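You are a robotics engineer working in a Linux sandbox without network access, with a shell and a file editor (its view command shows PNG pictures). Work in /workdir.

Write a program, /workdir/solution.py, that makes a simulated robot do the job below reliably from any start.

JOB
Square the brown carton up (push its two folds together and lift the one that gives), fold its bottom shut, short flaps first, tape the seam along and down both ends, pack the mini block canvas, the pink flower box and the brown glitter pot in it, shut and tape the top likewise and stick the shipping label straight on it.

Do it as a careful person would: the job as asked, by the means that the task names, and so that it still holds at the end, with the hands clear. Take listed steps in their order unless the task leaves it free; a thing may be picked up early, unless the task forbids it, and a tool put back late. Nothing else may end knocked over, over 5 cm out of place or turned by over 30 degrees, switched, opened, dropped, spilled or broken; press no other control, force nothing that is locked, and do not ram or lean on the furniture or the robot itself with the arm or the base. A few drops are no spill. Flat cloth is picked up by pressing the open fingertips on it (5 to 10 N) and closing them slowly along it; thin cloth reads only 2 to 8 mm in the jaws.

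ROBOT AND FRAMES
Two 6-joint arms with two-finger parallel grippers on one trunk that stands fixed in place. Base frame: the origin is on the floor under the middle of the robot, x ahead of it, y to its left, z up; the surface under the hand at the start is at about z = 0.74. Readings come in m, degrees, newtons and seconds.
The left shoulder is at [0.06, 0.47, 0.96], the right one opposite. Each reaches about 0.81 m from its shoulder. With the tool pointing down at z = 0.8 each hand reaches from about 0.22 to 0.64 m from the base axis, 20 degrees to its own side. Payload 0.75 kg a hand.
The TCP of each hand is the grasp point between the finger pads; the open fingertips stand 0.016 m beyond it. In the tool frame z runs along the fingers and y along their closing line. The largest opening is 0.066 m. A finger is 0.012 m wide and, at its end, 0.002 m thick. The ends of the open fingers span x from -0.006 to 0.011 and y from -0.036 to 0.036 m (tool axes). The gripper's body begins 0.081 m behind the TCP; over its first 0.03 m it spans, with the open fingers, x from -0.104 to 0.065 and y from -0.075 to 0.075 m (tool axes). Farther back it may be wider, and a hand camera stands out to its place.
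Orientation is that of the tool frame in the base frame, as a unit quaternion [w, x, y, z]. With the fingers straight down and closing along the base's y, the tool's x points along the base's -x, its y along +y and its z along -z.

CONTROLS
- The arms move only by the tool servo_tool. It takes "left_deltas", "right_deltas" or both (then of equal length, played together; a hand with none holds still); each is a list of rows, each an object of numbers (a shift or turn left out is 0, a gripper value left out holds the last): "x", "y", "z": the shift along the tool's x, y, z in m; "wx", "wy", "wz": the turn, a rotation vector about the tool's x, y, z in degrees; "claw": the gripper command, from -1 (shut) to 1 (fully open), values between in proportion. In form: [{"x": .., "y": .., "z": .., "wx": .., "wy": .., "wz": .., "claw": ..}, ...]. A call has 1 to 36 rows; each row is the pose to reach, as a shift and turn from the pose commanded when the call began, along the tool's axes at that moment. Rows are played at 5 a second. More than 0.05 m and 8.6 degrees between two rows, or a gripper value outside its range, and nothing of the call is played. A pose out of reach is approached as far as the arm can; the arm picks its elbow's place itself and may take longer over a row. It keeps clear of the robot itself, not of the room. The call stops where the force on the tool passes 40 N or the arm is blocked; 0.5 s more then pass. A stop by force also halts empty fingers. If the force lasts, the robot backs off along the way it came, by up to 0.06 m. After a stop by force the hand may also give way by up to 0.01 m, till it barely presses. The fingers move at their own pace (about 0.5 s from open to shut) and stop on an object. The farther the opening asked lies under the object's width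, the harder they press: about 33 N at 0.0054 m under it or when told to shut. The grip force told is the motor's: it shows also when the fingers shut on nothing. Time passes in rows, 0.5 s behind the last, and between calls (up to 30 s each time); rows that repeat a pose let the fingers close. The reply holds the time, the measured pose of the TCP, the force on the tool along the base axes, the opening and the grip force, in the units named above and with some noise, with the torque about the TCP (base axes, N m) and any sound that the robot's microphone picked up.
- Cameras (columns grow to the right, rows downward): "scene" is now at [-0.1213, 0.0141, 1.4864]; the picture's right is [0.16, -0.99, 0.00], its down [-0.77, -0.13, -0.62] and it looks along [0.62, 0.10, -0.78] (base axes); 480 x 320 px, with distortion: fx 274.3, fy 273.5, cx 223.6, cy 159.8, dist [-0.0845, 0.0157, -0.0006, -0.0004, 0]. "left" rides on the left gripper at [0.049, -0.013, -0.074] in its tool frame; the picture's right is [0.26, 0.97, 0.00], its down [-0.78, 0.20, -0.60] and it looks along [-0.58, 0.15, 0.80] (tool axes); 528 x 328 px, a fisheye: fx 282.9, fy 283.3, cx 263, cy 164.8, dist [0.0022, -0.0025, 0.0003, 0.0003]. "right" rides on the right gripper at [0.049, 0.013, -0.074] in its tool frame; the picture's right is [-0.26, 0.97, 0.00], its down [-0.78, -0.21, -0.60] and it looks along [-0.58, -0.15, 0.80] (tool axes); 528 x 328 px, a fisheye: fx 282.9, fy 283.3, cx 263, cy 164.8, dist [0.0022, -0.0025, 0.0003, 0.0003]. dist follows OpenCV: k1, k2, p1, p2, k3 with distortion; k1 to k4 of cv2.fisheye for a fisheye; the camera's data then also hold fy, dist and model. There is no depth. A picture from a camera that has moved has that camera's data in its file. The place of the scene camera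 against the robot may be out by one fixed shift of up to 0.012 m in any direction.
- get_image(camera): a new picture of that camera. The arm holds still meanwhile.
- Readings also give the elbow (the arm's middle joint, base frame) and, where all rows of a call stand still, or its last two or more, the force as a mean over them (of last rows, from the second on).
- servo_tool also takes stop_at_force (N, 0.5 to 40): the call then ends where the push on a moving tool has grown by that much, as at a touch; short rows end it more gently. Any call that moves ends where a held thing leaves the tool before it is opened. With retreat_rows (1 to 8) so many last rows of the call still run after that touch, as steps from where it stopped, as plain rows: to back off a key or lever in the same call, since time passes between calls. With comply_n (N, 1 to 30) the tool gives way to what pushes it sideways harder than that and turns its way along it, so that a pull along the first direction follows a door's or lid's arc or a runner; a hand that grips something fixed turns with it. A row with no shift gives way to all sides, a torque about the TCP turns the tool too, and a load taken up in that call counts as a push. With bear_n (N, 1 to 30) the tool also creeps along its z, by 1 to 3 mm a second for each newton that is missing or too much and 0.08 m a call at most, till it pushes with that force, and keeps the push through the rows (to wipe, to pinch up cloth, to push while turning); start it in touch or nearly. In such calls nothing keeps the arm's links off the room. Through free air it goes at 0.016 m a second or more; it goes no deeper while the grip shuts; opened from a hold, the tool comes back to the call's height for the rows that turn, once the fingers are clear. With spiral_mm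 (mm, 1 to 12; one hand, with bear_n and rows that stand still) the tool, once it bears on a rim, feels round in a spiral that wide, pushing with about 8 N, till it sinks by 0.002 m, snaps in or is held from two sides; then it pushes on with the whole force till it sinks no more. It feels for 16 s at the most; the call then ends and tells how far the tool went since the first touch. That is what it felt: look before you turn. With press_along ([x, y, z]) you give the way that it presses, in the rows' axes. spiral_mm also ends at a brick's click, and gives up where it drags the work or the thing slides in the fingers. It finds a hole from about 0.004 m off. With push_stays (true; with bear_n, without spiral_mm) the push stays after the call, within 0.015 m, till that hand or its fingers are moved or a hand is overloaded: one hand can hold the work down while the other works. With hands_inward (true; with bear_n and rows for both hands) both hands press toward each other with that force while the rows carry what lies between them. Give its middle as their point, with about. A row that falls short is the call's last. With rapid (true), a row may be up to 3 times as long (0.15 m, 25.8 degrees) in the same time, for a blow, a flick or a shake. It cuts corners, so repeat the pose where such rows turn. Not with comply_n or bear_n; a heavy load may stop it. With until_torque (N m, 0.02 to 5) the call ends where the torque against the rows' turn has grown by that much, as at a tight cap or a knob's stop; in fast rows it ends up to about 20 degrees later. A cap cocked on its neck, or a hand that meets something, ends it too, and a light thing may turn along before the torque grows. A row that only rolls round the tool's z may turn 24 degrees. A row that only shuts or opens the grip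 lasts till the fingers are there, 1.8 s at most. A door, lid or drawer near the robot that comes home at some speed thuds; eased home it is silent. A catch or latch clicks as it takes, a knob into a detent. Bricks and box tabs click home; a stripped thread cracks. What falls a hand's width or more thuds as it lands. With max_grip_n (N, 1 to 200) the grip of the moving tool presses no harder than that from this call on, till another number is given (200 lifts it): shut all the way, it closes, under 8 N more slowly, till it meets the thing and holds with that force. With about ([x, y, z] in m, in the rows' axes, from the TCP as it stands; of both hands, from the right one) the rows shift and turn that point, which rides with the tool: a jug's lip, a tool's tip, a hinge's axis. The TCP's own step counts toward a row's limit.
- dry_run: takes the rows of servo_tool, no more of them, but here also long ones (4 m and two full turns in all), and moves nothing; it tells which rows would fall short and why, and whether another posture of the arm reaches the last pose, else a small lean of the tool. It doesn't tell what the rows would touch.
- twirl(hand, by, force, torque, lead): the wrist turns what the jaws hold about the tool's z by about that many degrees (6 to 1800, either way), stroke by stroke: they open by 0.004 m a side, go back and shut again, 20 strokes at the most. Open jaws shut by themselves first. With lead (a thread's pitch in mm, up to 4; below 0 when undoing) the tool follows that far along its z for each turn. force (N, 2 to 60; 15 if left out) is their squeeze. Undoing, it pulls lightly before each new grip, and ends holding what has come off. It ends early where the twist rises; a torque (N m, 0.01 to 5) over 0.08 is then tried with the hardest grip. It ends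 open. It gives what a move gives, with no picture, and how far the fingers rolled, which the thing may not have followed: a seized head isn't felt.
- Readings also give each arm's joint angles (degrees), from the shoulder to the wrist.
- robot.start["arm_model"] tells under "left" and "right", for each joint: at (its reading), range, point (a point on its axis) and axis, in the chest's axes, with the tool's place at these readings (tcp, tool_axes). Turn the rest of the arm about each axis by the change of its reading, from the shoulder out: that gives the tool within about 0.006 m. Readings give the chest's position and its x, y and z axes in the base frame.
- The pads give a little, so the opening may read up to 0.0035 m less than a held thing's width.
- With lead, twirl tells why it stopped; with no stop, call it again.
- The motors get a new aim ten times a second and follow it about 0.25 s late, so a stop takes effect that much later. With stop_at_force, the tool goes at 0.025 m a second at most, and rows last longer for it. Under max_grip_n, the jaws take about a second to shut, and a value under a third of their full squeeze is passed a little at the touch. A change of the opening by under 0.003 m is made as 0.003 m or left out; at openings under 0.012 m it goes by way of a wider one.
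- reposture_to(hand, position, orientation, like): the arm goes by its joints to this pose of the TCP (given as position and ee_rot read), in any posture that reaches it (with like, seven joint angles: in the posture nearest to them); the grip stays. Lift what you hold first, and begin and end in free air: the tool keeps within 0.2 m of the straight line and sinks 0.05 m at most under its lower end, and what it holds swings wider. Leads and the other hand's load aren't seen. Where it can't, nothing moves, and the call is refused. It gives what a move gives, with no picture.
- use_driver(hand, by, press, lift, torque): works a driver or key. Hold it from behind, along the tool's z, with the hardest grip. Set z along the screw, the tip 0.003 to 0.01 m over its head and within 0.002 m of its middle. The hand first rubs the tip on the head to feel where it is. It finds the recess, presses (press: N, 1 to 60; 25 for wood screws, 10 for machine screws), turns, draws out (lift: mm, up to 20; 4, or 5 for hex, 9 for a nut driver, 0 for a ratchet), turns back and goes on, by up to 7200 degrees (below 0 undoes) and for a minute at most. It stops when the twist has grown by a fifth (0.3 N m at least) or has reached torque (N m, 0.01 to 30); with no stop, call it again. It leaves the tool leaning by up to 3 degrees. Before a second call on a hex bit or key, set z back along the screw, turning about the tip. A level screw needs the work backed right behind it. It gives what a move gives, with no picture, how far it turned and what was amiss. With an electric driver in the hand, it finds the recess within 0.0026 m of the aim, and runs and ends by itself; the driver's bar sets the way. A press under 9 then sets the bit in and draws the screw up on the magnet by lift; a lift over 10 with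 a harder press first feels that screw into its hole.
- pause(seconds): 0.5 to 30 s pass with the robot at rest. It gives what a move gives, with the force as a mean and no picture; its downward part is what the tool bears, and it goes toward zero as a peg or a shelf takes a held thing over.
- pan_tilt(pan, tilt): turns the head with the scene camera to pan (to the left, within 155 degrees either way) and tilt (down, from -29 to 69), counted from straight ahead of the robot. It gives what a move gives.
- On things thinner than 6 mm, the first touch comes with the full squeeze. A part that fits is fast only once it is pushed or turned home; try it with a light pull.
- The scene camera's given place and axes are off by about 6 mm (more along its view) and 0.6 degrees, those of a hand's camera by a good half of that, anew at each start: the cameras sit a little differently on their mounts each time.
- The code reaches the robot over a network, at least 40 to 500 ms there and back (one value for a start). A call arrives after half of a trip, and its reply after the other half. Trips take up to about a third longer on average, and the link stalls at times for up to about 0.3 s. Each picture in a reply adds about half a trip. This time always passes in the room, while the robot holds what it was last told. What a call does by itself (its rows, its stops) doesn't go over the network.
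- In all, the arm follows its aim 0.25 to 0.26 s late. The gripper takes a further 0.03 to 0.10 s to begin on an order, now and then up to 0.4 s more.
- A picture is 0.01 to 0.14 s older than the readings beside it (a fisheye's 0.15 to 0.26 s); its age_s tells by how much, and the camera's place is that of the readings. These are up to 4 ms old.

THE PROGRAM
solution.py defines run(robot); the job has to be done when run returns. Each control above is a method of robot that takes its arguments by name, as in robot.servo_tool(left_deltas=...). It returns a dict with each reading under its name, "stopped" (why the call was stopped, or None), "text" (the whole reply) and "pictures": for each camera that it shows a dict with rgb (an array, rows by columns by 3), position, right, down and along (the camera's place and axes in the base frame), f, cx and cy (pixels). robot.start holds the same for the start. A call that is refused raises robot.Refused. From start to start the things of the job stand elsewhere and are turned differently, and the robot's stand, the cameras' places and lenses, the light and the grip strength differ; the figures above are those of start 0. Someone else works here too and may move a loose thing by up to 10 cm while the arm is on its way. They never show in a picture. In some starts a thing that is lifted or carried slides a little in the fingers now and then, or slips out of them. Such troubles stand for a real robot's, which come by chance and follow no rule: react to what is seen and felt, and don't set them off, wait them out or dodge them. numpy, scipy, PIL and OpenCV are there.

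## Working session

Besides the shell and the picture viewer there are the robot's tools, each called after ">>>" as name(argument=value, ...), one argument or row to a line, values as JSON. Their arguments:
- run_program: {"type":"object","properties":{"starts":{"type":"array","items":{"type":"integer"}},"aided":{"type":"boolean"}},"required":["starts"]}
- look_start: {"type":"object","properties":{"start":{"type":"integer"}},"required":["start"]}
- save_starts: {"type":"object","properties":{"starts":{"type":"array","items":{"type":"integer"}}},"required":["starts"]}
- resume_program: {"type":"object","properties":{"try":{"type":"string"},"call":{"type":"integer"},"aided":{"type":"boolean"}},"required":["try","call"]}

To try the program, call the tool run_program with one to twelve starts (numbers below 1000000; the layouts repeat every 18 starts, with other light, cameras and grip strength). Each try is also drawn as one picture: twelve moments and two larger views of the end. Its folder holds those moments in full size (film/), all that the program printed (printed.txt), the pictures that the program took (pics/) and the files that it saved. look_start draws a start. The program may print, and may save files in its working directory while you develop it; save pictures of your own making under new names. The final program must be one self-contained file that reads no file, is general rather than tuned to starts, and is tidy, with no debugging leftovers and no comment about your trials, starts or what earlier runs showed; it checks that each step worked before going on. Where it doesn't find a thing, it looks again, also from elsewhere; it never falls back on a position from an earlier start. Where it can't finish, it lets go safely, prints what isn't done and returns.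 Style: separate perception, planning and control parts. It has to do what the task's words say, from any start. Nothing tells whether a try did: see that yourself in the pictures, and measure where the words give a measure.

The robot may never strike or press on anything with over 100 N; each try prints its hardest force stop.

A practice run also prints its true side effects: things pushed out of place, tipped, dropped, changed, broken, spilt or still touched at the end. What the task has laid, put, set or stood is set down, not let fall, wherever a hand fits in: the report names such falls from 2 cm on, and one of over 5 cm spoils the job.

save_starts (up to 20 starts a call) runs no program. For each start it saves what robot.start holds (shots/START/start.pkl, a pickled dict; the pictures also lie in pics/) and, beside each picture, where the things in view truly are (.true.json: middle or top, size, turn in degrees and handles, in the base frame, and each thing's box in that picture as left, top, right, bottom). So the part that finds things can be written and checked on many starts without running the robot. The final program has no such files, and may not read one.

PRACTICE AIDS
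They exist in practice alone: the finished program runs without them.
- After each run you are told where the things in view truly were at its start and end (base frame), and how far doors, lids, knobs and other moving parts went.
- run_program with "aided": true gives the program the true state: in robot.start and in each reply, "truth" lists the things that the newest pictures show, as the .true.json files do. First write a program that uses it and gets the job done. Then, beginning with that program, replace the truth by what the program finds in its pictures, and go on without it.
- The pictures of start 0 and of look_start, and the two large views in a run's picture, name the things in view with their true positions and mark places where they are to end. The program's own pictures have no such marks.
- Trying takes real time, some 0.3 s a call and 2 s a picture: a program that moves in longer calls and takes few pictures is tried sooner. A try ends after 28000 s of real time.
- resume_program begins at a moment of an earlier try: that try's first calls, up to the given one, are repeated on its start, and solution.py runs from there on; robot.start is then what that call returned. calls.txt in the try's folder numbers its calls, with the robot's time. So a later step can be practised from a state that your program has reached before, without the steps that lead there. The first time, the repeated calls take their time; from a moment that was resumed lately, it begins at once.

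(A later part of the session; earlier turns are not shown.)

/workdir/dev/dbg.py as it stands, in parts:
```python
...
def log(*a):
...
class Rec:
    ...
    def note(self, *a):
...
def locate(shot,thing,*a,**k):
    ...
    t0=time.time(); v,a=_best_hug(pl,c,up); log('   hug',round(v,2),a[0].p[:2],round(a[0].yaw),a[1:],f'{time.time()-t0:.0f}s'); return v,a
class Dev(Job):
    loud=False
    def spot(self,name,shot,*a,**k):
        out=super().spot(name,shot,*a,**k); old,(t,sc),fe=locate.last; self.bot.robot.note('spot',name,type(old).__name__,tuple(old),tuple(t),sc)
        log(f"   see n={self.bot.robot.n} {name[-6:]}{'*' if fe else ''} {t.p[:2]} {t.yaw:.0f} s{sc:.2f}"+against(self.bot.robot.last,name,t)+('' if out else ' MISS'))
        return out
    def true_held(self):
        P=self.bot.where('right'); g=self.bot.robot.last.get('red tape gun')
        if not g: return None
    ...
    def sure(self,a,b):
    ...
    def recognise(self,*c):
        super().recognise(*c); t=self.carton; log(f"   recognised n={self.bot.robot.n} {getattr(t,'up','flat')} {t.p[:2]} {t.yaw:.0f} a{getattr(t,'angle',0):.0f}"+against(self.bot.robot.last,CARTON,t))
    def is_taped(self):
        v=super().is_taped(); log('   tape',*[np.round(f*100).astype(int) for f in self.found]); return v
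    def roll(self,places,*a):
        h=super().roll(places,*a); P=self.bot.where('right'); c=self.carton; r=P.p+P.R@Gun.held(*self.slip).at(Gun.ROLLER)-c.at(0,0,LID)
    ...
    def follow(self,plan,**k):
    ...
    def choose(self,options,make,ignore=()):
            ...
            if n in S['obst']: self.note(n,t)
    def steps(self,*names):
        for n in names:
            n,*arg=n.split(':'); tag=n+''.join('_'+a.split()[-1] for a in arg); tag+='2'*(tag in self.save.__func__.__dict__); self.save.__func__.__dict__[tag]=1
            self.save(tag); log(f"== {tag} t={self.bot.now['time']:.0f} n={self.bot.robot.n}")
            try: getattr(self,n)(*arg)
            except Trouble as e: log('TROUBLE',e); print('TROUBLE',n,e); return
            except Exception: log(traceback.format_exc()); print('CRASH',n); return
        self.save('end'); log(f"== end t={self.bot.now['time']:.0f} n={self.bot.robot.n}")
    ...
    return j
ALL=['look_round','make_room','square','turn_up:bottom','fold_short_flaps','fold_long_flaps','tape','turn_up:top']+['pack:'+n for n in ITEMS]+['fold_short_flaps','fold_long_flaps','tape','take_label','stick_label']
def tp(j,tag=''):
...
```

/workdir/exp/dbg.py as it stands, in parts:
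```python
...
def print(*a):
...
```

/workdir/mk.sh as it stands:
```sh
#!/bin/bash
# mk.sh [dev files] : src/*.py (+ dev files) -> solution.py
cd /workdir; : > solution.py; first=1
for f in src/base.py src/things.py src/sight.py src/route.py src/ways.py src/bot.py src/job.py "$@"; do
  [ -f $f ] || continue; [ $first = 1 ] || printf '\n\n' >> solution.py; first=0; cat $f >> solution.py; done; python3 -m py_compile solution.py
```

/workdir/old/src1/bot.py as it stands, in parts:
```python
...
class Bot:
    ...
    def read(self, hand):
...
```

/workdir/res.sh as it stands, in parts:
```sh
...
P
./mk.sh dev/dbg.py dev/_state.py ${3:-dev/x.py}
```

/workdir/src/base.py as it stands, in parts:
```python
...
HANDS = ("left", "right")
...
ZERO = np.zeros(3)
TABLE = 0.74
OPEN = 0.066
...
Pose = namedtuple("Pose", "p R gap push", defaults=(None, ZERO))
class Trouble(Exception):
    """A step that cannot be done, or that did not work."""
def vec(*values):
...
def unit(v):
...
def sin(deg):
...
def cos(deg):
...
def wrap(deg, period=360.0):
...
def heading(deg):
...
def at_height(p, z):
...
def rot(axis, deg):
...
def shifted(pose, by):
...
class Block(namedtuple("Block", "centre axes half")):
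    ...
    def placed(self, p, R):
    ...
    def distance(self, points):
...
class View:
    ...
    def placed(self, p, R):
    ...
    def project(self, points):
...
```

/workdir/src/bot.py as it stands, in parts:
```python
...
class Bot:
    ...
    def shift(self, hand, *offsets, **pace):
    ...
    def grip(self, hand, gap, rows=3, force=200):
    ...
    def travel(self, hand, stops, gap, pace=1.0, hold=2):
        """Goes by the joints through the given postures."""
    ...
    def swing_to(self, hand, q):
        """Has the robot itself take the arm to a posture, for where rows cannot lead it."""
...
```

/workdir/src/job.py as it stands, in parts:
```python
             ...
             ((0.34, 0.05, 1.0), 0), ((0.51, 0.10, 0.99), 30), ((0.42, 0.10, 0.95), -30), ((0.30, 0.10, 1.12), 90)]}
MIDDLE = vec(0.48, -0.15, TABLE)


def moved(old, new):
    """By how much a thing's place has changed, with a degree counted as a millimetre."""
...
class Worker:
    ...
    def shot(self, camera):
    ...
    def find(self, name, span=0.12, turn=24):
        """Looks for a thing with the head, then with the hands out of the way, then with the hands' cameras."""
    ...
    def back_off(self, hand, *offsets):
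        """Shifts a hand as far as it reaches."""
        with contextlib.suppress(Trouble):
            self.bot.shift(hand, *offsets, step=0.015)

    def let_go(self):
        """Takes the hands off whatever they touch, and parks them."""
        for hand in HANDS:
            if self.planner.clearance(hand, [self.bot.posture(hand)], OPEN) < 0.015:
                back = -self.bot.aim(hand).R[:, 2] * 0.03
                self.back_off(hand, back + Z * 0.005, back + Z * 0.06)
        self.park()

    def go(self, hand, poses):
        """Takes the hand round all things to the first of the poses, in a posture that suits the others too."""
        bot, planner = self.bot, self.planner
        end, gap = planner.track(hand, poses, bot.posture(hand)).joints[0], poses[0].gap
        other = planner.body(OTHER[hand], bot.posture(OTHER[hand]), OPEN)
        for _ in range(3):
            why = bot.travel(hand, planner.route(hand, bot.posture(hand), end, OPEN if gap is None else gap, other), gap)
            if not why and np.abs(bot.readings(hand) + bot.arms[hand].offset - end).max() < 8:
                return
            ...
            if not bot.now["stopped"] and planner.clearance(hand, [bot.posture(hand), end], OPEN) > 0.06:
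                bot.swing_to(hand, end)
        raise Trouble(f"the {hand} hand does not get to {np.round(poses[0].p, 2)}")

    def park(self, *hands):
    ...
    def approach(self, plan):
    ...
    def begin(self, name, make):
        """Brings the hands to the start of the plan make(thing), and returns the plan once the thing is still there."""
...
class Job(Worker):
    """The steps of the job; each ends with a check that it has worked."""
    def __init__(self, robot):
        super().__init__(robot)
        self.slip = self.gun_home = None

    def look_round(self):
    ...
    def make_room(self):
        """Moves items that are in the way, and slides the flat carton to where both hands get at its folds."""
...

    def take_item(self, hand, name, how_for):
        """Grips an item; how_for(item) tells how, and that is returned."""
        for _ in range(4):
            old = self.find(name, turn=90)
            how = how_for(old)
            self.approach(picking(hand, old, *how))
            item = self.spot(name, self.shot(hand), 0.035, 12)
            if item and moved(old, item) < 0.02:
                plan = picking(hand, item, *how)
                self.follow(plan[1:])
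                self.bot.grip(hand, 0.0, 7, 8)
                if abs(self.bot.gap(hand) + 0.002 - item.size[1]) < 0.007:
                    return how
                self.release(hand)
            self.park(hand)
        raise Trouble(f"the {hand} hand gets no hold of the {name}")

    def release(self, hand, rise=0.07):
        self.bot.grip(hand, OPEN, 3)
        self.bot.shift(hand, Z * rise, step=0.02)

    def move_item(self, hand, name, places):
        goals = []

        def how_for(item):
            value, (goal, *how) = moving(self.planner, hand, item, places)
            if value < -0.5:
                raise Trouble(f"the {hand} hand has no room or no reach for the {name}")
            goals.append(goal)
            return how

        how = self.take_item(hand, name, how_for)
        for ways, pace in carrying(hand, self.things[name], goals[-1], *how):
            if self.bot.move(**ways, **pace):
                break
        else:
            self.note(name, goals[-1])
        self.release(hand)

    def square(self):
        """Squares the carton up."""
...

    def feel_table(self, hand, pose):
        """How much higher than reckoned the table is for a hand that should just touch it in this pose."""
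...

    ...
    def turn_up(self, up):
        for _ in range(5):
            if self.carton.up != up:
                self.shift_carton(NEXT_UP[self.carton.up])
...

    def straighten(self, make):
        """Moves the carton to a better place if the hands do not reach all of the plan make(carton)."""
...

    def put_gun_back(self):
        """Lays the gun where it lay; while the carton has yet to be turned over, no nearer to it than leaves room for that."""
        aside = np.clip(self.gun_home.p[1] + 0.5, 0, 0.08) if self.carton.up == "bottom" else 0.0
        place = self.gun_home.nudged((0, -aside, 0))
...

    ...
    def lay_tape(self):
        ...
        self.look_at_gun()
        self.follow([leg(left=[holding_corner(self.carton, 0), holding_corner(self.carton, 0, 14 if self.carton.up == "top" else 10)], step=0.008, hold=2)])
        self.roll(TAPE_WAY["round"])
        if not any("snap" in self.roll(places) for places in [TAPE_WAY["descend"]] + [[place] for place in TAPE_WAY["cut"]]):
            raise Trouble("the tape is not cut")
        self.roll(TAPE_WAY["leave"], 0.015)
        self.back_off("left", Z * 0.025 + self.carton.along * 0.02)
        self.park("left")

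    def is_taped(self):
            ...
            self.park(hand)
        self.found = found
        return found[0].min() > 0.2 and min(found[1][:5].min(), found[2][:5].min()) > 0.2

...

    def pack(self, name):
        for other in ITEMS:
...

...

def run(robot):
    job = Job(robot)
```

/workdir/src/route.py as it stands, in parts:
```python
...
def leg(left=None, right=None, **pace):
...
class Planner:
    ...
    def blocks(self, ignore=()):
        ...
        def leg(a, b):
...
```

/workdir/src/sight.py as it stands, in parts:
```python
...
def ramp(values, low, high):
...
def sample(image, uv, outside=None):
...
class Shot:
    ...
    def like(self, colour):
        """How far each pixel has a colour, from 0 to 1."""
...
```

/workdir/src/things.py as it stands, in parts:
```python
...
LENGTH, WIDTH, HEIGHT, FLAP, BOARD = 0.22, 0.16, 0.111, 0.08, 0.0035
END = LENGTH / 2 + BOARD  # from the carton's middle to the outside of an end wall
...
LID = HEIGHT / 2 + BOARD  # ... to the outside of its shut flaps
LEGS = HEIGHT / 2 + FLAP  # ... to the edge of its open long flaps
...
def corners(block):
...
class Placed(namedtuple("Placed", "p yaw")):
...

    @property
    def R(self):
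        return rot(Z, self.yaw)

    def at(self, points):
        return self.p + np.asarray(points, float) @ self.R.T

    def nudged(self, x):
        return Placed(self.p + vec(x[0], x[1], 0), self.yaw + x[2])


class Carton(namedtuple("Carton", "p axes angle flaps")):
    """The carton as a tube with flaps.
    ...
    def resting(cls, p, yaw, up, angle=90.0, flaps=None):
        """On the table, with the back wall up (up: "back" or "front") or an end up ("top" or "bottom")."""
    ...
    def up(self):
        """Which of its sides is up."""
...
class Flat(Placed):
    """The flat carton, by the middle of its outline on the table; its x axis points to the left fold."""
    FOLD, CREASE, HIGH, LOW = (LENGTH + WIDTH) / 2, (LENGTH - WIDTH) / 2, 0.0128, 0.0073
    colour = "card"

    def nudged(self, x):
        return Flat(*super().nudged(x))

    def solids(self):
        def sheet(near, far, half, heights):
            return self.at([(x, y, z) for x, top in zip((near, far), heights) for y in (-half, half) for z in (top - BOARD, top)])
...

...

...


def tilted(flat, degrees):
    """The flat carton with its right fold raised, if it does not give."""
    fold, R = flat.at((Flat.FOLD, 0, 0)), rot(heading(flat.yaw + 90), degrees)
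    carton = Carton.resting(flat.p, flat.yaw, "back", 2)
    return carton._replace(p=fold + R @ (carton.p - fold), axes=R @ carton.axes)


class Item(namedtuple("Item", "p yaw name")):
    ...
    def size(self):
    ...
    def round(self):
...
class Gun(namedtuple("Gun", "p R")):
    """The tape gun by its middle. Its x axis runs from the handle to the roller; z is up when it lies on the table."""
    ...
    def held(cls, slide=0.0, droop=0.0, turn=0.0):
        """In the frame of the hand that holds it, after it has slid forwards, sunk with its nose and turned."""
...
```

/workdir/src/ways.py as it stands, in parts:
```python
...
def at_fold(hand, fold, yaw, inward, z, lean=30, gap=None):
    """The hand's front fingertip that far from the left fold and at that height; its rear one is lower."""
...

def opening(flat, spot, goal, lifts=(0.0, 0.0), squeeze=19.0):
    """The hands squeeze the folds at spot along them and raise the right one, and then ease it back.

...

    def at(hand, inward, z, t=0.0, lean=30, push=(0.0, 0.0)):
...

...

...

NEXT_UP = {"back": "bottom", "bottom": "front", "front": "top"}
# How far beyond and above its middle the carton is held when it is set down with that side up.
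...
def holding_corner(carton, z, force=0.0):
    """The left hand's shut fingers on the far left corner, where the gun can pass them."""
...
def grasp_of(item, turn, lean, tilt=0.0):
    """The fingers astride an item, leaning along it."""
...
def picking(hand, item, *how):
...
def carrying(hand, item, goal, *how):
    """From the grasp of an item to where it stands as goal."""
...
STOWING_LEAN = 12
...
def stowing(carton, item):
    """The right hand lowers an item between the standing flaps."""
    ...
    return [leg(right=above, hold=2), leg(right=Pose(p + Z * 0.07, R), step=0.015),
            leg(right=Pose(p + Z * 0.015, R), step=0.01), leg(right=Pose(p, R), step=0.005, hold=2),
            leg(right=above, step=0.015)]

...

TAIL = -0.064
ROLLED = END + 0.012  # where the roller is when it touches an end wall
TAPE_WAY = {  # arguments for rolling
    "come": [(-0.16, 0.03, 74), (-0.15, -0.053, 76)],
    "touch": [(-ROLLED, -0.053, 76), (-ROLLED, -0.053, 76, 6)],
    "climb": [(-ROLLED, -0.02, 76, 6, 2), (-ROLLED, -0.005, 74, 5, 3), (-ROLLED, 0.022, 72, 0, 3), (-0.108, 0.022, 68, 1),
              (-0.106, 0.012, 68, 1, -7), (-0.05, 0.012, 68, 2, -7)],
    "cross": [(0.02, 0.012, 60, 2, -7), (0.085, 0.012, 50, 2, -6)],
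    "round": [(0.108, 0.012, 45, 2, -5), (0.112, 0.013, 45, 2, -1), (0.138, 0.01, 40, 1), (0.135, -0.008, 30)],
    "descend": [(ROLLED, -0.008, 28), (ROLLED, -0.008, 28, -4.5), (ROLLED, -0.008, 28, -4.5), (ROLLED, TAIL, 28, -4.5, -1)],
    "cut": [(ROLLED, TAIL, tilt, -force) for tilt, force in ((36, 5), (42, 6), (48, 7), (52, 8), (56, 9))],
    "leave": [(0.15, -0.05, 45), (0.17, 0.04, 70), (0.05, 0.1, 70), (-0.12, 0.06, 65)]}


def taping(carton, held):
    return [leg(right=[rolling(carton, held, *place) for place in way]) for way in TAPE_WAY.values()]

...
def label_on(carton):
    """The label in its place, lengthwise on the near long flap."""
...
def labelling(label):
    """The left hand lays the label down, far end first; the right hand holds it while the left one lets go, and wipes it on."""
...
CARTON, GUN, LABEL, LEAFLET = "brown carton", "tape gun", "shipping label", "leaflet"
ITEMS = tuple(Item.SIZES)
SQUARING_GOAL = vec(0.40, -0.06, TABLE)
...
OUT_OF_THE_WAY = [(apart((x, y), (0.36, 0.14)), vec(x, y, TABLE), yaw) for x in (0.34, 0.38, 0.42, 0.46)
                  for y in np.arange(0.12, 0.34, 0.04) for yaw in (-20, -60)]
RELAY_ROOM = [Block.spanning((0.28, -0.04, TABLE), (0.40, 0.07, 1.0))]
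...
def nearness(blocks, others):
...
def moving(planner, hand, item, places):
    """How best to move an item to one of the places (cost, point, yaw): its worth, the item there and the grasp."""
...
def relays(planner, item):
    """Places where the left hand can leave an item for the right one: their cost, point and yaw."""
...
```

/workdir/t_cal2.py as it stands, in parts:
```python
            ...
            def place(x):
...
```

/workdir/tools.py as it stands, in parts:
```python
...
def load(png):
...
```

View /workdir/v/a.png

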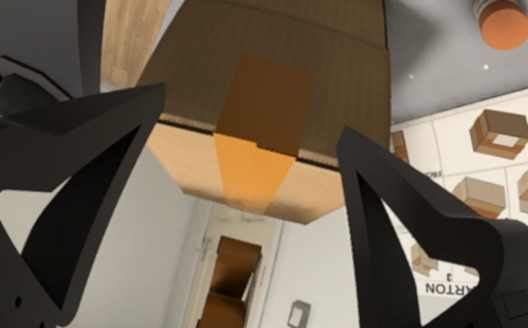

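```bash
cd /workdir
python3 - <<'P'
s=open('src/ways.py').read()
a=s.index('def opening('); b=s.index('NEXT_UP =')
s=s[:a]+'''def opening(carton, spot, goal, lifts, squeeze):
    """The hands squeeze the folds of the flat or lying carton, at spot along them, and raise the right one.

    Meanwhile they bring the middle of the left fold to goal and turn the carton to face the robot.
    """
    first, last = carton.fold + heading(carton.yaw + 90) * spot, goal - X * spot

    def hands(angle, force=0.0, off=0.0, rise=0.0):
        t, span = ramp(angle, np.clip(carton.angle, 30, 75), 80), vec(LENGTH + WIDTH * cos(angle), WIDTH * sin(angle))
        fold, yaw = first + (last - first) * t, carton.yaw + (90 - carton.yaw) * t
        push = unit(span) * np.interp(angle, (0, 35, 90), (force, force * 0.85, min(force, 7)))
        low = np.interp(angle, (12, 20, 30, 80, 95), (0.0035, 0.010, 0.019, 0.019, 0.014))
        high = max(0.0085, BOARD + span[1] - 0.006 * ramp(angle, 30, 80))
        left = at_fold("left", fold, yaw, 0.001 - off, low + rise + lifts[0], np.interp(angle, (55, 85), (30, 42)))
        right = at_fold("right", fold, yaw, span[0] - 0.001 + off, high + rise + lifts[1])
        return left._replace(push=-heading(yaw) * push[0]), right._replace(push=heading(yaw) * push[0] - Z * push[1])

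    def raising(angles, step):
        return leg(*map(list, zip(*(hands(max(angle, carton.angle), squeeze) for angle in angles))), step=step, hold=2)

    return [leg(*hands(carton.angle, 0, 0.013, 0.055)), leg(*hands(carton.angle, 0, 0.01, 0.001), step=0.012, hold=2),
            leg(*hands(carton.angle), step=0.003),
            raising((0, 0, 4, 8, 12), 0.006), raising((20, 25, 30), 0.012), raising(range(35, 86, 5), 0.012)]


def overbending(fold):
    """The right hand lets its fold slip between the fingers, and bends the tube well beyond square, so that it stays square.

    Until it is square, the left hand keeps the left fold in place.
    """
    gap = 0.038

    def left(inward, z=0.0):
        return at_fold("left", fold, 90, inward, 0.014 + z, 42)

    def right(angle, off=0.0):
        top = WIDTH * sin(angle) + 2 * BOARD
        wall = LENGTH + ((top - BOARD - gap / 2) * cos(angle) + BOARD) / sin(angle)
        pose = at_fold("right", fold, 90, wall - gap * cos(30) + off, top + off + np.interp(angle, (90, 105), (0.006, 0)), gap=gap)
        return pose._replace(push=-Z * np.interp(angle, (95, 110, 135), (0, 5, 9)) + Y * 2 * ramp(angle, 85, 100))

    return [leg(right=at_fold("right", fold, 90, LENGTH + WIDTH * cos(85), WIDTH * sin(85), gap=gap), hold=2),
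            leg(left(0.001), right(85), step=0.006, hold=1),
            leg(right=[right(angle) for angle in np.linspace(85, 102, 8)], step=0.01),
            leg(left=[left(-0.04, 0.04), left(-0.15, 0.2)]),
            leg(right=[right(angle) for angle in range(105, 138, 4)], step=0.01, hold=3),
            leg(right=[right(angle) for angle in range(133, 80, -4)], step=0.008),
            leg(right=[right(81, 0.02), right(81, 0.07)])]


def squaring(carton, spot, goal, lifts=(0.0, 0.0), squeeze=19.0):
    return opening(carton, spot, goal, lifts, squeeze) + overbending(goal - X * spot)


'''+s[b:]
a=s.index('TAIL = -0.064'); b=s.index('def taping(')
s=s[:a]+'''ROLLED = END + 0.012  # where the roller is when it touches an end wall
TAPE_WAY = {  # arguments for rolling; on the left wall the gun gives, so that its roller is lower and nearer than aimed
    "come": [(-0.16, 0.03, 74), (-0.15, -0.053, 76)],
    "touch": [(-ROLLED, -0.053, 76), (-ROLLED, -0.053, 76, 6)],
    "climb": [(-ROLLED, -0.02, 76, 6, 2), (-ROLLED, -0.005, 74, 5, 3), (-ROLLED, 0.022, 72, 0, 3), (-0.108, 0.022, 68, 1),
              (-0.106, 0.012, 68, 1, -7), (-0.05, 0.012, 68, 2, -7)],
    "cross": [(0.02, 0.012, 60, 2, -7), (0.085, 0.012, 50, 2, -6)],
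    "round": [(0.108, 0.012, 45, 2, -5), (0.112, 0.013, 45, 2, -1), (0.138, 0.01, 40, 1), (0.135, -0.006, 30)],
    "descend": [(ROLLED, -0.004, 26, 0, 0, 0.003), (ROLLED, -0.004, 26, -6, 0, 0.006), (ROLLED, -0.004, 26, -6, 0, 0.006),
                (ROLLED, -0.052, 26, -6, -1, 0.006)],
    "cut": [(ROLLED, z, tilt, -7, 0, 0.008) for z, tilt in ((-0.046, 38), (-0.044, 44), (-0.04, 49), (-0.034, 53))],
    "leave": [(0.15, -0.04, 45), (0.17, 0.04, 70), (0.05, 0.1, 70), (-0.12, 0.06, 65)]}


'''+s[b:]
open('src/ways.py','w').write(s)

s=open('src/things.py').read()
s=s.replace('''    @property
    def upper(self):''','''    @property
    def fold(self):
        """The middle of the left fold, on which it lies when its back is up."""
        return at_height(self.p + self.along * (LENGTH + WIDTH * cos(self.angle)) / 2, TABLE)

    @classmethod
    def opened(cls, fold, yaw, angle):
        """Lying on its front wall with its left fold there."""
        return cls.resting(fold - heading(yaw) * (LENGTH + WIDTH * cos(angle)) / 2, yaw, "back", angle)

    @property
    def upper(self):''')
s=s.replace('''0.0128, 0.0073
    colour = "card"

''','''0.0128, 0.0073
    colour, angle = "card", 0.0

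    @property
    def fold(self):
        return self.at((self.FOLD, 0, 0))

''')
s=s.replace('''    fold, R = flat.at((Flat.FOLD, 0, 0)), rot(heading(flat.yaw + 90), degrees)
    carton = Carton.resting(flat.p, flat.yaw, "back", 2)
    return carton._replace(p=fold + R @ (carton.p - fold), axes=R @ carton.axes)''','''    R, carton = rot(heading(flat.yaw + 90), degrees), Carton.opened(flat.fold, flat.yaw, 2)
    return carton._replace(p=flat.fold + R @ (carton.p - flat.fold), axes=R @ carton.axes)''')
open('src/things.py','w').write(s)
P
sed -n 1,72p src/sight.py; sed -n '/^def search/,/^def locate/p;/^def favours/,/^def watch_fingers/p' src/sight.py; sed -n 1,30p src/base.py
```

```text
# ======================================================================================
# Perception
# ======================================================================================

def ramp(values, low, high):
    return np.clip((values - low) / (high - low), 0, 1)


def sample(image, uv, outside=None):
    border = dict(borderMode=cv2.BORDER_REPLICATE) if outside is None else dict(borderValue=outside)
    return cv2.remap(image, uv[..., 0].astype(np.float32), uv[..., 1].astype(np.float32), cv2.INTER_LINEAR, **border)


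def level_grid(centre, half, cell):
    """Points of a level square; rows run along x and columns along y."""
    steps = np.arange(-round(half / cell), round(half / cell) + 1) * cell
    return centre + steps[:, None, None] * X + steps[None, :, None] * Y


def table_colour(views):
    """The colour that a camera gives to the grey table."""
    ground = level_grid(vec(0.48, -0.17, TABLE), 0.36, 0.005)[36:-36]
    logs = np.log(np.vstack([sample(v.rgb, v.project(ground), 0).reshape(-1, 3) for v in views]) + 1.0)
    logs = logs[(logs.min(1) > math.log(60)) & (logs.max(1) < math.log(235))]
    warmth = logs[:, 0] - logs[:, 2]
    counts, edges = np.histogram(warmth, 40, (-0.8, 1.2))
    counts = np.convolve(counts, [1, 2, 1], "same")
    peaks = [k for k in range(1, 39) if counts[k] >= max(counts[k - 1], counts[k + 1], 0.3 * counts.max())]
    return np.exp(np.median(logs[np.abs(warmth - edges[peaks[0]] - 0.025) < 0.1], axis=0))


class Shot:
    """A picture freed of its colour cast, and how far each pixel looks like one thing or another."""

    GREY = 140.0

    def __init__(self, view, table):
        self.view = view
        self.rgb = cv2.GaussianBlur(view.rgb.astype(np.float32), (0, 0), 0.6) * (self.GREY / table).astype(np.float32)
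        logs = np.log(self.rgb + 6)
        self.light = logs.mean(2) - math.log(self.GREY + 6)
        self.warmth = logs[..., 0] - logs[..., 2]
        self.redness = logs[..., 0] - logs[..., 1]
        black = (self.rgb.max(2) < 78) & (np.abs(self.warmth) < 0.38) & (np.abs(self.redness) < 0.22)
        size = 9 if view.fisheye else 3
        black = cv2.morphologyEx(black.astype(np.uint8), cv2.MORPH_OPEN, np.ones((size, size), np.uint8))
        self.known = 1 - cv2.dilate(black, np.ones((3, 3), np.uint8)).astype(np.float32)

    def like(self, colour):
        """How far each pixel has a colour, from 0 to 1."""
        light, warmth, redness = self.light, self.warmth, self.redness
        if colour == "card":
            return ramp(warmth, 0.25, 0.45) * ramp(redness, 0.6, 0.45)
        if colour == "teal":
            return np.maximum(ramp(warmth, -0.08, -0.22) * ramp(redness, -0.05, -0.2), 0.5 * ramp(redness - 0.6 * warmth, 0.02, 0.08))
        if colour == "pink":
            pink = ramp(redness - 0.4 * warmth, 0.01, 0.05) * ramp(warmth, 0.55, 0.4) * ramp(warmth, -0.05, 0.03)
            return np.maximum(pink, ramp(light, 0.2, 0.35) * (1.0 if self.view.fisheye else 0.5))
        if colour == "orange":
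            return ramp(redness - 0.35 * warmth, 0.04, 0.1) * ramp(warmth, 0.45, 0.65) * ramp(redness, 0.7, 0.55)
        if colour == "red":
            return ramp(redness - 0.5 * warmth, 0.1, 0.3) * ramp(redness, 0.3, 0.5)
        if colour == "board":
            return cv2.morphologyEx(ramp(light, 0.15, 0.3), cv2.MORPH_CLOSE, np.ones((21, 21), np.uint8))
        return ramp(light, -0.5, 0.3) if self.view.fisheye else ramp(light, 0.1, 0.35)

    def unmasked(self):
        """The same shot with its black parts, mostly the robot's own, taken as seen."""
        shot = copy.copy(self)
        shot.known = np.ones_like(self.known)
        return shot

def search(shot, thing, span, turns, ring=0.016):
    """The thing, shifted by up to span and turned by one of turns, where it fits best; and how well, at most 1."""
    view, best = shot.view, (thing, -1.0)
    centre = np.vstack(thing.solids()).mean(0)
    cell = 0.004 if span > 0.05 or thing.colour == "card" else 0.002

    def cast(solid):
        return view.p + (solid - view.p) * ((centre[2] - view.p[2]) / np.minimum(solid[:, 2:] - view.p[2], -0.02))

    shadows = [[cast(solid) - centre for solid in thing.nudged((0, 0, turn)).solids()] for turn in turns]
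    n = math.ceil((min(0.6, max(np.abs(solid).max() for solids in shadows for solid in solids)) + ring) / cell)
    m = round(span / cell)
    signed = sample((2 * shot.like(thing.colour) - 1) * shot.known, view.project(level_grid(centre, (n + m) * cell, cell)), 0)
    kernel = cv2.getStructuringElement(cv2.MORPH_ELLIPSE, (2 * round(ring / cell) + 1,) * 2)
    for turn, solids in zip(turns, shadows):
        mask = np.zeros((2 * n + 1, 2 * n + 1), np.uint8)
        for solid in solids:
            cv2.fillConvexPoly(mask, cv2.convexHull(np.round((solid[:, 1::-1] / cell + n) * 16).astype(np.int32)), 1, shift=4)
        around = cv2.dilate(mask, kernel) - mask
        template = (0.6 * mask / mask.sum() - 0.4 * around / max(1, around.sum())).astype(np.float32)
        _, score, _, (j, i) = cv2.minMaxLoc(cv2.matchTemplate(signed.astype(np.float32), template, cv2.TM_CCORR))
        if score > best[1]:
            best = thing.nudged(((i - m) * cell, (j - m) * cell, turn)), score
    return best


def locate(shot, thing, span, turn):
def favours(shot, thing, rival):
    """How far a shot shows a thing rather than its rival, from -1 to 1, judged by where the two differ."""
    weights = (silhouette(shot.view, thing.solids()) - silhouette(shot.view, rival.solids())) * shot.known
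    return (weights * (2 * shot.like(thing.colour) - 1)).sum() / (np.abs(weights).sum() + 20)


def gun_slip(shot, hand, slip):
    """How the gun has slipped in a hand with this pose: arguments for Gun.held, which were slip before."""
    def gun(slip, shift=ZERO):
        return Gun.held(*slip).placed(hand.p + shift, hand.R)

    for rival in itertools.product(np.arange(0, 0.045, 0.008), (0, 10, 20, 30), [slip[2]]):
        if favours(shot, gun(rival), gun(slip)) > 0.35:
            slip = vec(*rival)
    observer = watch_outline(shot, shot.like("red"), lambda x: gun(slip + x[:3], x[3:]).solids())
    return slip + adjust([observer], (0.01, 1.5, 3, 0.002, 0.002, 0.002), (6, 4, 3, 2))[0][:3]


def taped(shot, points, across):
    """For each of the points on the carton, whether it is more orange than the card on both sides of it."""
    def warmth(offsets):
        return np.median(sample(shot.warmth, shot.view.project(points[:, None] + np.outer(offsets, across))), axis=1)

    side = np.linspace(0.042, 0.06, 5)
    return warmth(np.linspace(-0.012, 0.012, 7)) - (warmth(side) + warmth(-side)) / 2


def watch_fingers(shots, place):
"""Erects a carton, tapes its bottom, packs three things, tapes its top and labels it."""
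import contextlib
import copy
import itertools
import math
import re
from collections import namedtuple

import cv2
import numpy as np
from scipy.optimize import least_squares
from scipy.spatial.distance import cdist
from scipy.spatial.transform import Rotation

# ======================================================================================
# Geometry
# ======================================================================================

HANDS = ("left", "right")
OTHER = {"left": "right", "right": "left"}
SIDE = {"left": 1.0, "right": -1.0}
X, Y, Z = np.eye(3)
ZERO = np.zeros(3)
TABLE = 0.74
OPEN = 0.066

# A hand's place and axes, the gap between its fingers (None: as it is) and the force that it exerts.
Pose = namedtuple("Pose", "p R gap push", defaults=(None, ZERO))
```

```bash
cd /workdir && python3 - <<'P'
s=open('src/job.py').read()
def rep(a,b,cnt=1):
    global s
    assert s.count(a)>=1,a
    s=s.replace(a,b,cnt)
def cut(a,b,new):
    global s
    i=s.index(a); k=s.index(b,i); s=s[:i]+new+s[k:]
rep('''        for _ in range(3):
            why = bot.travel(''','''        for _ in range(5):
            why = bot.travel(''')
rep('''                bot.swing_to(hand, end)
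''','''                with contextlib.suppress(Trouble):
                    bot.swing_to(hand, end)
''')
rep('''        self.slip = self.gun_home = None
''','''        self.slip = self.gun_home = self.taken = None
        self.failures, self.has_label = 0, False

    def attempt(self, step, *arguments):
        """Does a step, and again after a failure, from hands that are empty and clear."""
        for self.failures in range(TRIES):
            try:
                return step(*arguments)
            except Trouble as trouble:
                last = trouble
                self.recover()
        raise last

    def recover(self):
        for action in (self.withdraw_gun, self.put_item_back, self.let_go, self.put_gun_back, self.park):
            with contextlib.suppress(Trouble):
                action()
''')
rep('''MIDDLE = vec(0.48, -0.15, TABLE)
''','''MIDDLE = vec(0.48, -0.15, TABLE)
TRIES = 5
''')
rep('''    def let_go(self):
        """Takes the hands off whatever they touch, and parks them."""
        for hand in HANDS:
''','''    def let_go(self):
        """Takes the empty hands off whatever they touch, and parks them."""
        hands = [hand for hand in HANDS if not len(self.planner.load[hand])]
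        for hand in hands:
''')
rep('''                self.back_off(hand, back + Z * 0.005, back + Z * 0.06)
        self.park()
''','''                self.back_off(hand, back + Z * 0.005, back + Z * 0.06)
        self.park(*hands)
''')
cut('    def take_item(','    def feel_table(','''    def take_item(self, hand, name, how_for):
        """Grips an item; how_for(item) tells how, and that is returned."""
        for _ in range(4):
            old = self.find(name, turn=90)
            how = how_for(old)
            self.approach(picking(hand, old, *how))
            item = self.spot(name, self.shot(hand), 0.035, 12)
            if item and moved(old, item) < 0.02:
                self.follow(picking(hand, item, *how)[1:])
                self.bot.grip(hand, 0.0, 7, 8)
                if self.holds(hand, item):
                    grasp = grasp_of(item, *how)._replace(gap=None)
                    self.taken = hand, item, grasp
                    self.planner.load[hand] = (corners(item.blocks()[0]) - grasp.p) @ grasp.R
                    del self.planner.things[name]
                    return how
                self.release(hand)
            self.park(hand)
        raise Trouble(f"the {hand} hand gets no hold of the {name}")

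    def holds(self, hand, item):
        return abs(self.bot.gap(hand) + 0.002 - item.size[1]) < 0.007

    def release(self, hand, rise=0.07):
        self.taken, self.planner.load[hand] = None, np.zeros((0, 3))
        self.bot.grip(hand, OPEN, 4)
        self.bot.shift(hand, Z * rise, step=0.018)

    def put_item_back(self):
        """If a hand was stopped with an item, sets that down where it was taken."""
        if self.taken:
            hand, item, grasp = self.taken
            if self.bot.gap(hand) > 0.02:
                self.go(hand, [shifted(grasp, Z * 0.048)])
                self.follow([leg(**{hand: grasp}, step=0.012, hold=2)])
            self.note(item.name, item)
            self.release(hand)

    def move_item(self, hand, name, places):
        goals = []

        def how_for(item):
            value, (goal, *how) = moving(self.planner, hand, item, places)
            if value < -0.5:
                raise Trouble(f"the {hand} hand has no room or no reach for the {name}")
            goals.append(goal)
            return how

        how = self.take_item(hand, name, how_for)
        self.follow(carrying(hand, self.things[name], goals[-1], *how))
        self.note(name, goals[-1])
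        self.release(hand)

    def square(self):
        """Squares the carton up, from flat or from where a try has left it."""
        flat = isinstance(self.carton, Flat)
        if flat:
            self.make_room()
        options = [(abs(spot) * 3 + k / 10, spot, SQUARING_GOAL + by)
                   for spot in (0, 0.02, -0.02, 0.035, -0.035) for k, by in enumerate((ZERO, Y * 0.015, -X * 0.015))]
        spot, goal = self.choose(options, lambda *how: squaring(self.carton, *how), ("table", CARTON))
        plan = self.begin(CARTON, lambda carton: squaring(carton, spot, goal))
        carton = self.carton
        try:
            self.follow(plan[:1])
            lifts = [self.feel_table(hand, plan[1].ways[hand][0]) if flat else 0.0 for hand in HANDS]
            plan = squaring(carton, spot, goal, lifts, min(19 + 3 * self.failures, 26))
            self.follow(plan[2 if flat else 1:5])
            if flat and self.sure(Carton.opened(carton.fold, carton.yaw, 30), tilted(carton, 12)) < 0:
                self.follow(plan[3:4] + plan[1:2])
                raise Trouble("the right fold does not give")
            self.note(CARTON, Carton.opened(goal, 90, 88))
            self.follow(plan[5:])
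        finally:
            self.let_go()
            self.recognise(carton, *(Carton.opened(goal, 90, angle) for angle in range(13, 90, 12)))
        if self.carton.angle < 76:
            raise Trouble("the carton does not stay square")

''')
rep('''    def put_gun_back(self):
        """Lays the gun where it lay; while the carton has yet to be turned over, no nearer to it than leaves room for that."""
''','''    def withdraw_gun(self):
        """If the hand was stopped with the gun at the carton, takes the gun off it."""
        if self.slip is not None:
            aim, carton = self.bot.aim("right"), self.carton
            roller = Gun.held(*self.slip).placed(aim.p, aim.R).at(Gun.ROLLER)
            if carton.blocks()[0].distance(roller[None])[0] < 0.04:
                below = max(0.0, carton.p[2] + LID - roller[2])
                out = carton.along * np.copysign(0.03 if below else 0.0, carton.along @ (roller - carton.p))
                self.back_off("right", out, out + Z * (below + 0.05))

    def put_gun_back(self):
        """Lays the gun where it lay; while the carton has yet to be turned over, no nearer to it than leaves room for that."""
        if self.slip is None:
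            return
''')
rep('''holding_corner(self.carton, 0, 14 if self.carton.up == "top" else 10)]''','''holding_corner(self.carton, 0, 16)]''')
rep('''        if not any("snap" in self.roll(places) for places in [TAPE_WAY["descend"]] + [[place] for place in TAPE_WAY["cut"]]):
            raise Trouble("the tape is not cut")
        self.roll(TAPE_WAY["leave"], 0.015)
''','''        cut = any("snap" in self.roll(places) for places in [TAPE_WAY["descend"]] + [[place] for place in TAPE_WAY["cut"]])
        if "snap" not in self.roll(TAPE_WAY["leave"], 0.015) and not cut:
            raise Trouble("the tape is not cut")
''')
rep('''        self.found = found
''','')
cut('    def pack(','def run(robot)','''    def is_packed(self, name):
        """Whether the right hand's camera sees an item in the carton."""
        carton = self.find(CARTON)
        self.go("right", [stowing(carton, self.things[name])[0].ways["right"][0]._replace(gap=OPEN)])
        shown = area_inside(self.shot("right"), carton, self.things[name].colour)
        self.park("right")
        return shown > 0.0008

    def pack(self, name):
        """The left hand passes an item on by way of the table, and the right one sets it into the carton."""
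        if self.failures and self.is_packed(name):
            self.planner.things.pop(name, None)
            return
        for other in ITEMS:
            if other != name and other in self.planner.things and nearness(self.find(other, turn=90).blocks(), RELAY_ROOM) < 0:
                self.move_item("left", other, OUT_OF_THE_WAY)
        self.move_item("left", name, relays(self.planner, self.things[name]))
        self.park("left")
        self.take_item("right", name, lambda item: (15 - item.yaw if item.round else 180 * round((15 - item.yaw) / 180), STOWING_LEAN))
        start = self.bot.aim("right")
        self.follow([leg(right=shifted(start, Z * 0.04), step=0.012),
                     leg(right=start._replace(p=at_height(start.p, self.carton.p[2] + LEGS + 0.06)))])
        plan = stowing(self.find(CARTON), self.things[name])
        self.follow(plan)
        self.release("right", (plan[0].ways["right"][0].p - self.bot.aim("right").p)[2])
        if not self.is_packed(name):
            raise Trouble(f"the {name} is not seen in the carton")

    def take_label(self):
        self.straighten(lambda carton: labelling(label_on(carton)))
        plan = self.begin(LABEL, taking_label)
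        self.follow(plan[1:3])
        self.bot.grip("left", 0.0, 4)
        self.follow(plan[3:], lenient=True)
        if locate(self.shot("scene"), self.things[LABEL], 0.02, 8)[1] > 0.3:
            raise Trouble("the label is still on its feeder")
        self.has_label = True

    def stick_label(self):
        if self.has_label:
            plan = self.begin(CARTON, lambda carton: labelling(label_on(carton)))
            self.has_label = False
            self.follow(plan, lenient=True)
        self.park()
        carton = self.find(CARTON)
        self.note(LABEL, label_on(carton))
        label = self.spot(LABEL, self.shot("scene"), 0.04, 20)
        if not label or abs(wrap(label.yaw - carton.yaw)) > 6:
            raise Trouble("the label is not seen straight on the carton")

    def steps(self):
        """Each step: what it is called, its method and its arguments."""
        def shutting(end):
            return [(f"fold the short {end} flaps", self.fold_short_flaps), (f"fold the long {end} flaps", self.fold_long_flaps),
                    (f"tape the {end}", self.tape)]

        return [("find the things", self.look_round), ("square the carton up", self.square),
                ("stand it bottom up", self.turn_up, "bottom"), *shutting("bottom"), ("turn it over", self.turn_up, "top"),
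                *((f"pack the {name}", self.pack, name) for name in ITEMS), *shutting("top"),
                ("take the label", self.take_label), ("stick the label on", self.stick_label)]


''')
s=s[:s.index('def run(robot)')]+'''def run(robot):
    job = Job(robot)
    steps = job.steps()
    for k, (_, *step) in enumerate(steps):
        try:
            job.attempt(*step)
        except Trouble as trouble:
            print(f"Stopped, because {trouble}. Not done: " + ", ".join(words for words, *_ in steps[k:]) + ".")
            return
    print("The job is done.")
'''
open('src/job.py','w').write(s)

s=open('src/ways.py').read()
rep('''leg(right=Pose(p, R), step=0.005, hold=2),
            leg(right=above, step=0.015)]''','''leg(right=Pose(p, R), step=0.005, hold=2)]''')
open('src/ways.py','w').write(s)
s=open('src/sight.py').read()
rep('''def watch_fingers(''','''def area_inside(shot, carton, colour):
    """How much of a level just above the open carton's floor shows a colour, in square metres."""
    cell = 0.002
    grid = np.array([[carton.at(s, n, 0.035 - LID) for n in np.arange(-0.075, 0.075, cell)] for s in np.arange(-0.1, 0.1, cell)])
    return sample(shot.like(colour) * shot.known, shot.view.project(grid), 0).sum() * cell ** 2


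def watch_fingers(''')
open('src/sight.py','w').write(s)

s=open('dev/dbg.py').read()
rep('''    def is_taped(self):
        v=super().is_taped(); log('   tape',*[np.round(f*100).astype(int) for f in self.found]); return v
''','''    def recover(self):
        import sys; e=sys.exc_info()[1]; log(f'TROUBLE n={self.bot.robot.n} t={self.bot.now["time"]:.0f}',e); print('trouble:',e); super().recover(); log(f'   recovered n={self.bot.robot.n}')
''')
rep('''class Dev(Job):''','''_taped=taped
def taped(*a):
    v=_taped(*a); log('   tape',np.round(v*100).astype(int)); return v
_area=area_inside
def area_inside(sh,c,col):
    log('   inside',{k:round(_area(sh,c,k)*1e4) for k in('teal','pink','orange')}); return _area(sh,c,col)
class Dev(Job):''')
rep('    def steps(self,*names):','    def do(self,*names):')
rep("try: getattr(self,n)(*arg)","try: self.attempt(getattr(self,n),*arg)")
rep("log('TROUBLE',e); print('TROUBLE',n,e); return","log('GAVE UP',e); print('GAVE UP',n,e); return")
rep("ALL=['look_round','make_room','square'","ALL=['look_round','square'")
open('dev/dbg.py','w').write(s)
P
cat > dev/x.py <<'E'
def run(robot):
    j=start(robot); j.do(*ALL)
E
./mk.sh dev/dbg.py dev/x.py; cat t_plan.py | head -40
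```

```text
from t_see import *
def world(s):
    T=truths(s); 
    for r in glob.glob(f'runs/07[12]_start{s}'): T={**pics(r)[1],**T}
    T.setdefault('red tape gun',dict(centre=[T['brown carton']['centre'][0]+.04,T['brown carton']['centre'][1]-.41,.769],yaw=10))
    T.setdefault('carton leaflet',dict(centre=[.72,-.18,0],yaw=-90))
    W={n:truething(T,n) for n in NAMES}
    for n in Item.SIZES: W[n]=W[n]._replace(p=at_height(W[n].p,TABLE))
    pl=Planner({h:Arm(h) for h in HANDS})
    for n,t in W.items(): pl.things[n]=t.blocks()
    return W,pl
from tt import truths
def why(pl,plan,ignore):
    o=''
    for h,P in joined(plan).items():
        t=pl.track(h,P); c={n:pl.clearance(h,t.joints[::2],.02,[m for m in pl.things if m!=n]) for n in pl.things if n not in ignore}; n=min(c,key=c.get)
        o+=f' {h[0]} m{t.margin:3.0f} c{c[n]*1000:3.0f} {n[-6:]:6s}'
    return o
if __name__=='__main__':
  for s in range(18):
    W,pl=world(s); f=W['brown carton']; t0=time.time(); ig=('table','brown carton')
    v,a=pl.best([(abs(sp)*2,f,sp,vec(.40,-.06,0),90) for sp in(0,-.02,.02,-.035,.035)],squaring,ig)
    print(s,f.p[:2].round(2),round(f.yaw),round(v,1),a[1],why(pl,squaring(*a),ig),round(time.time()-t0,1))
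```

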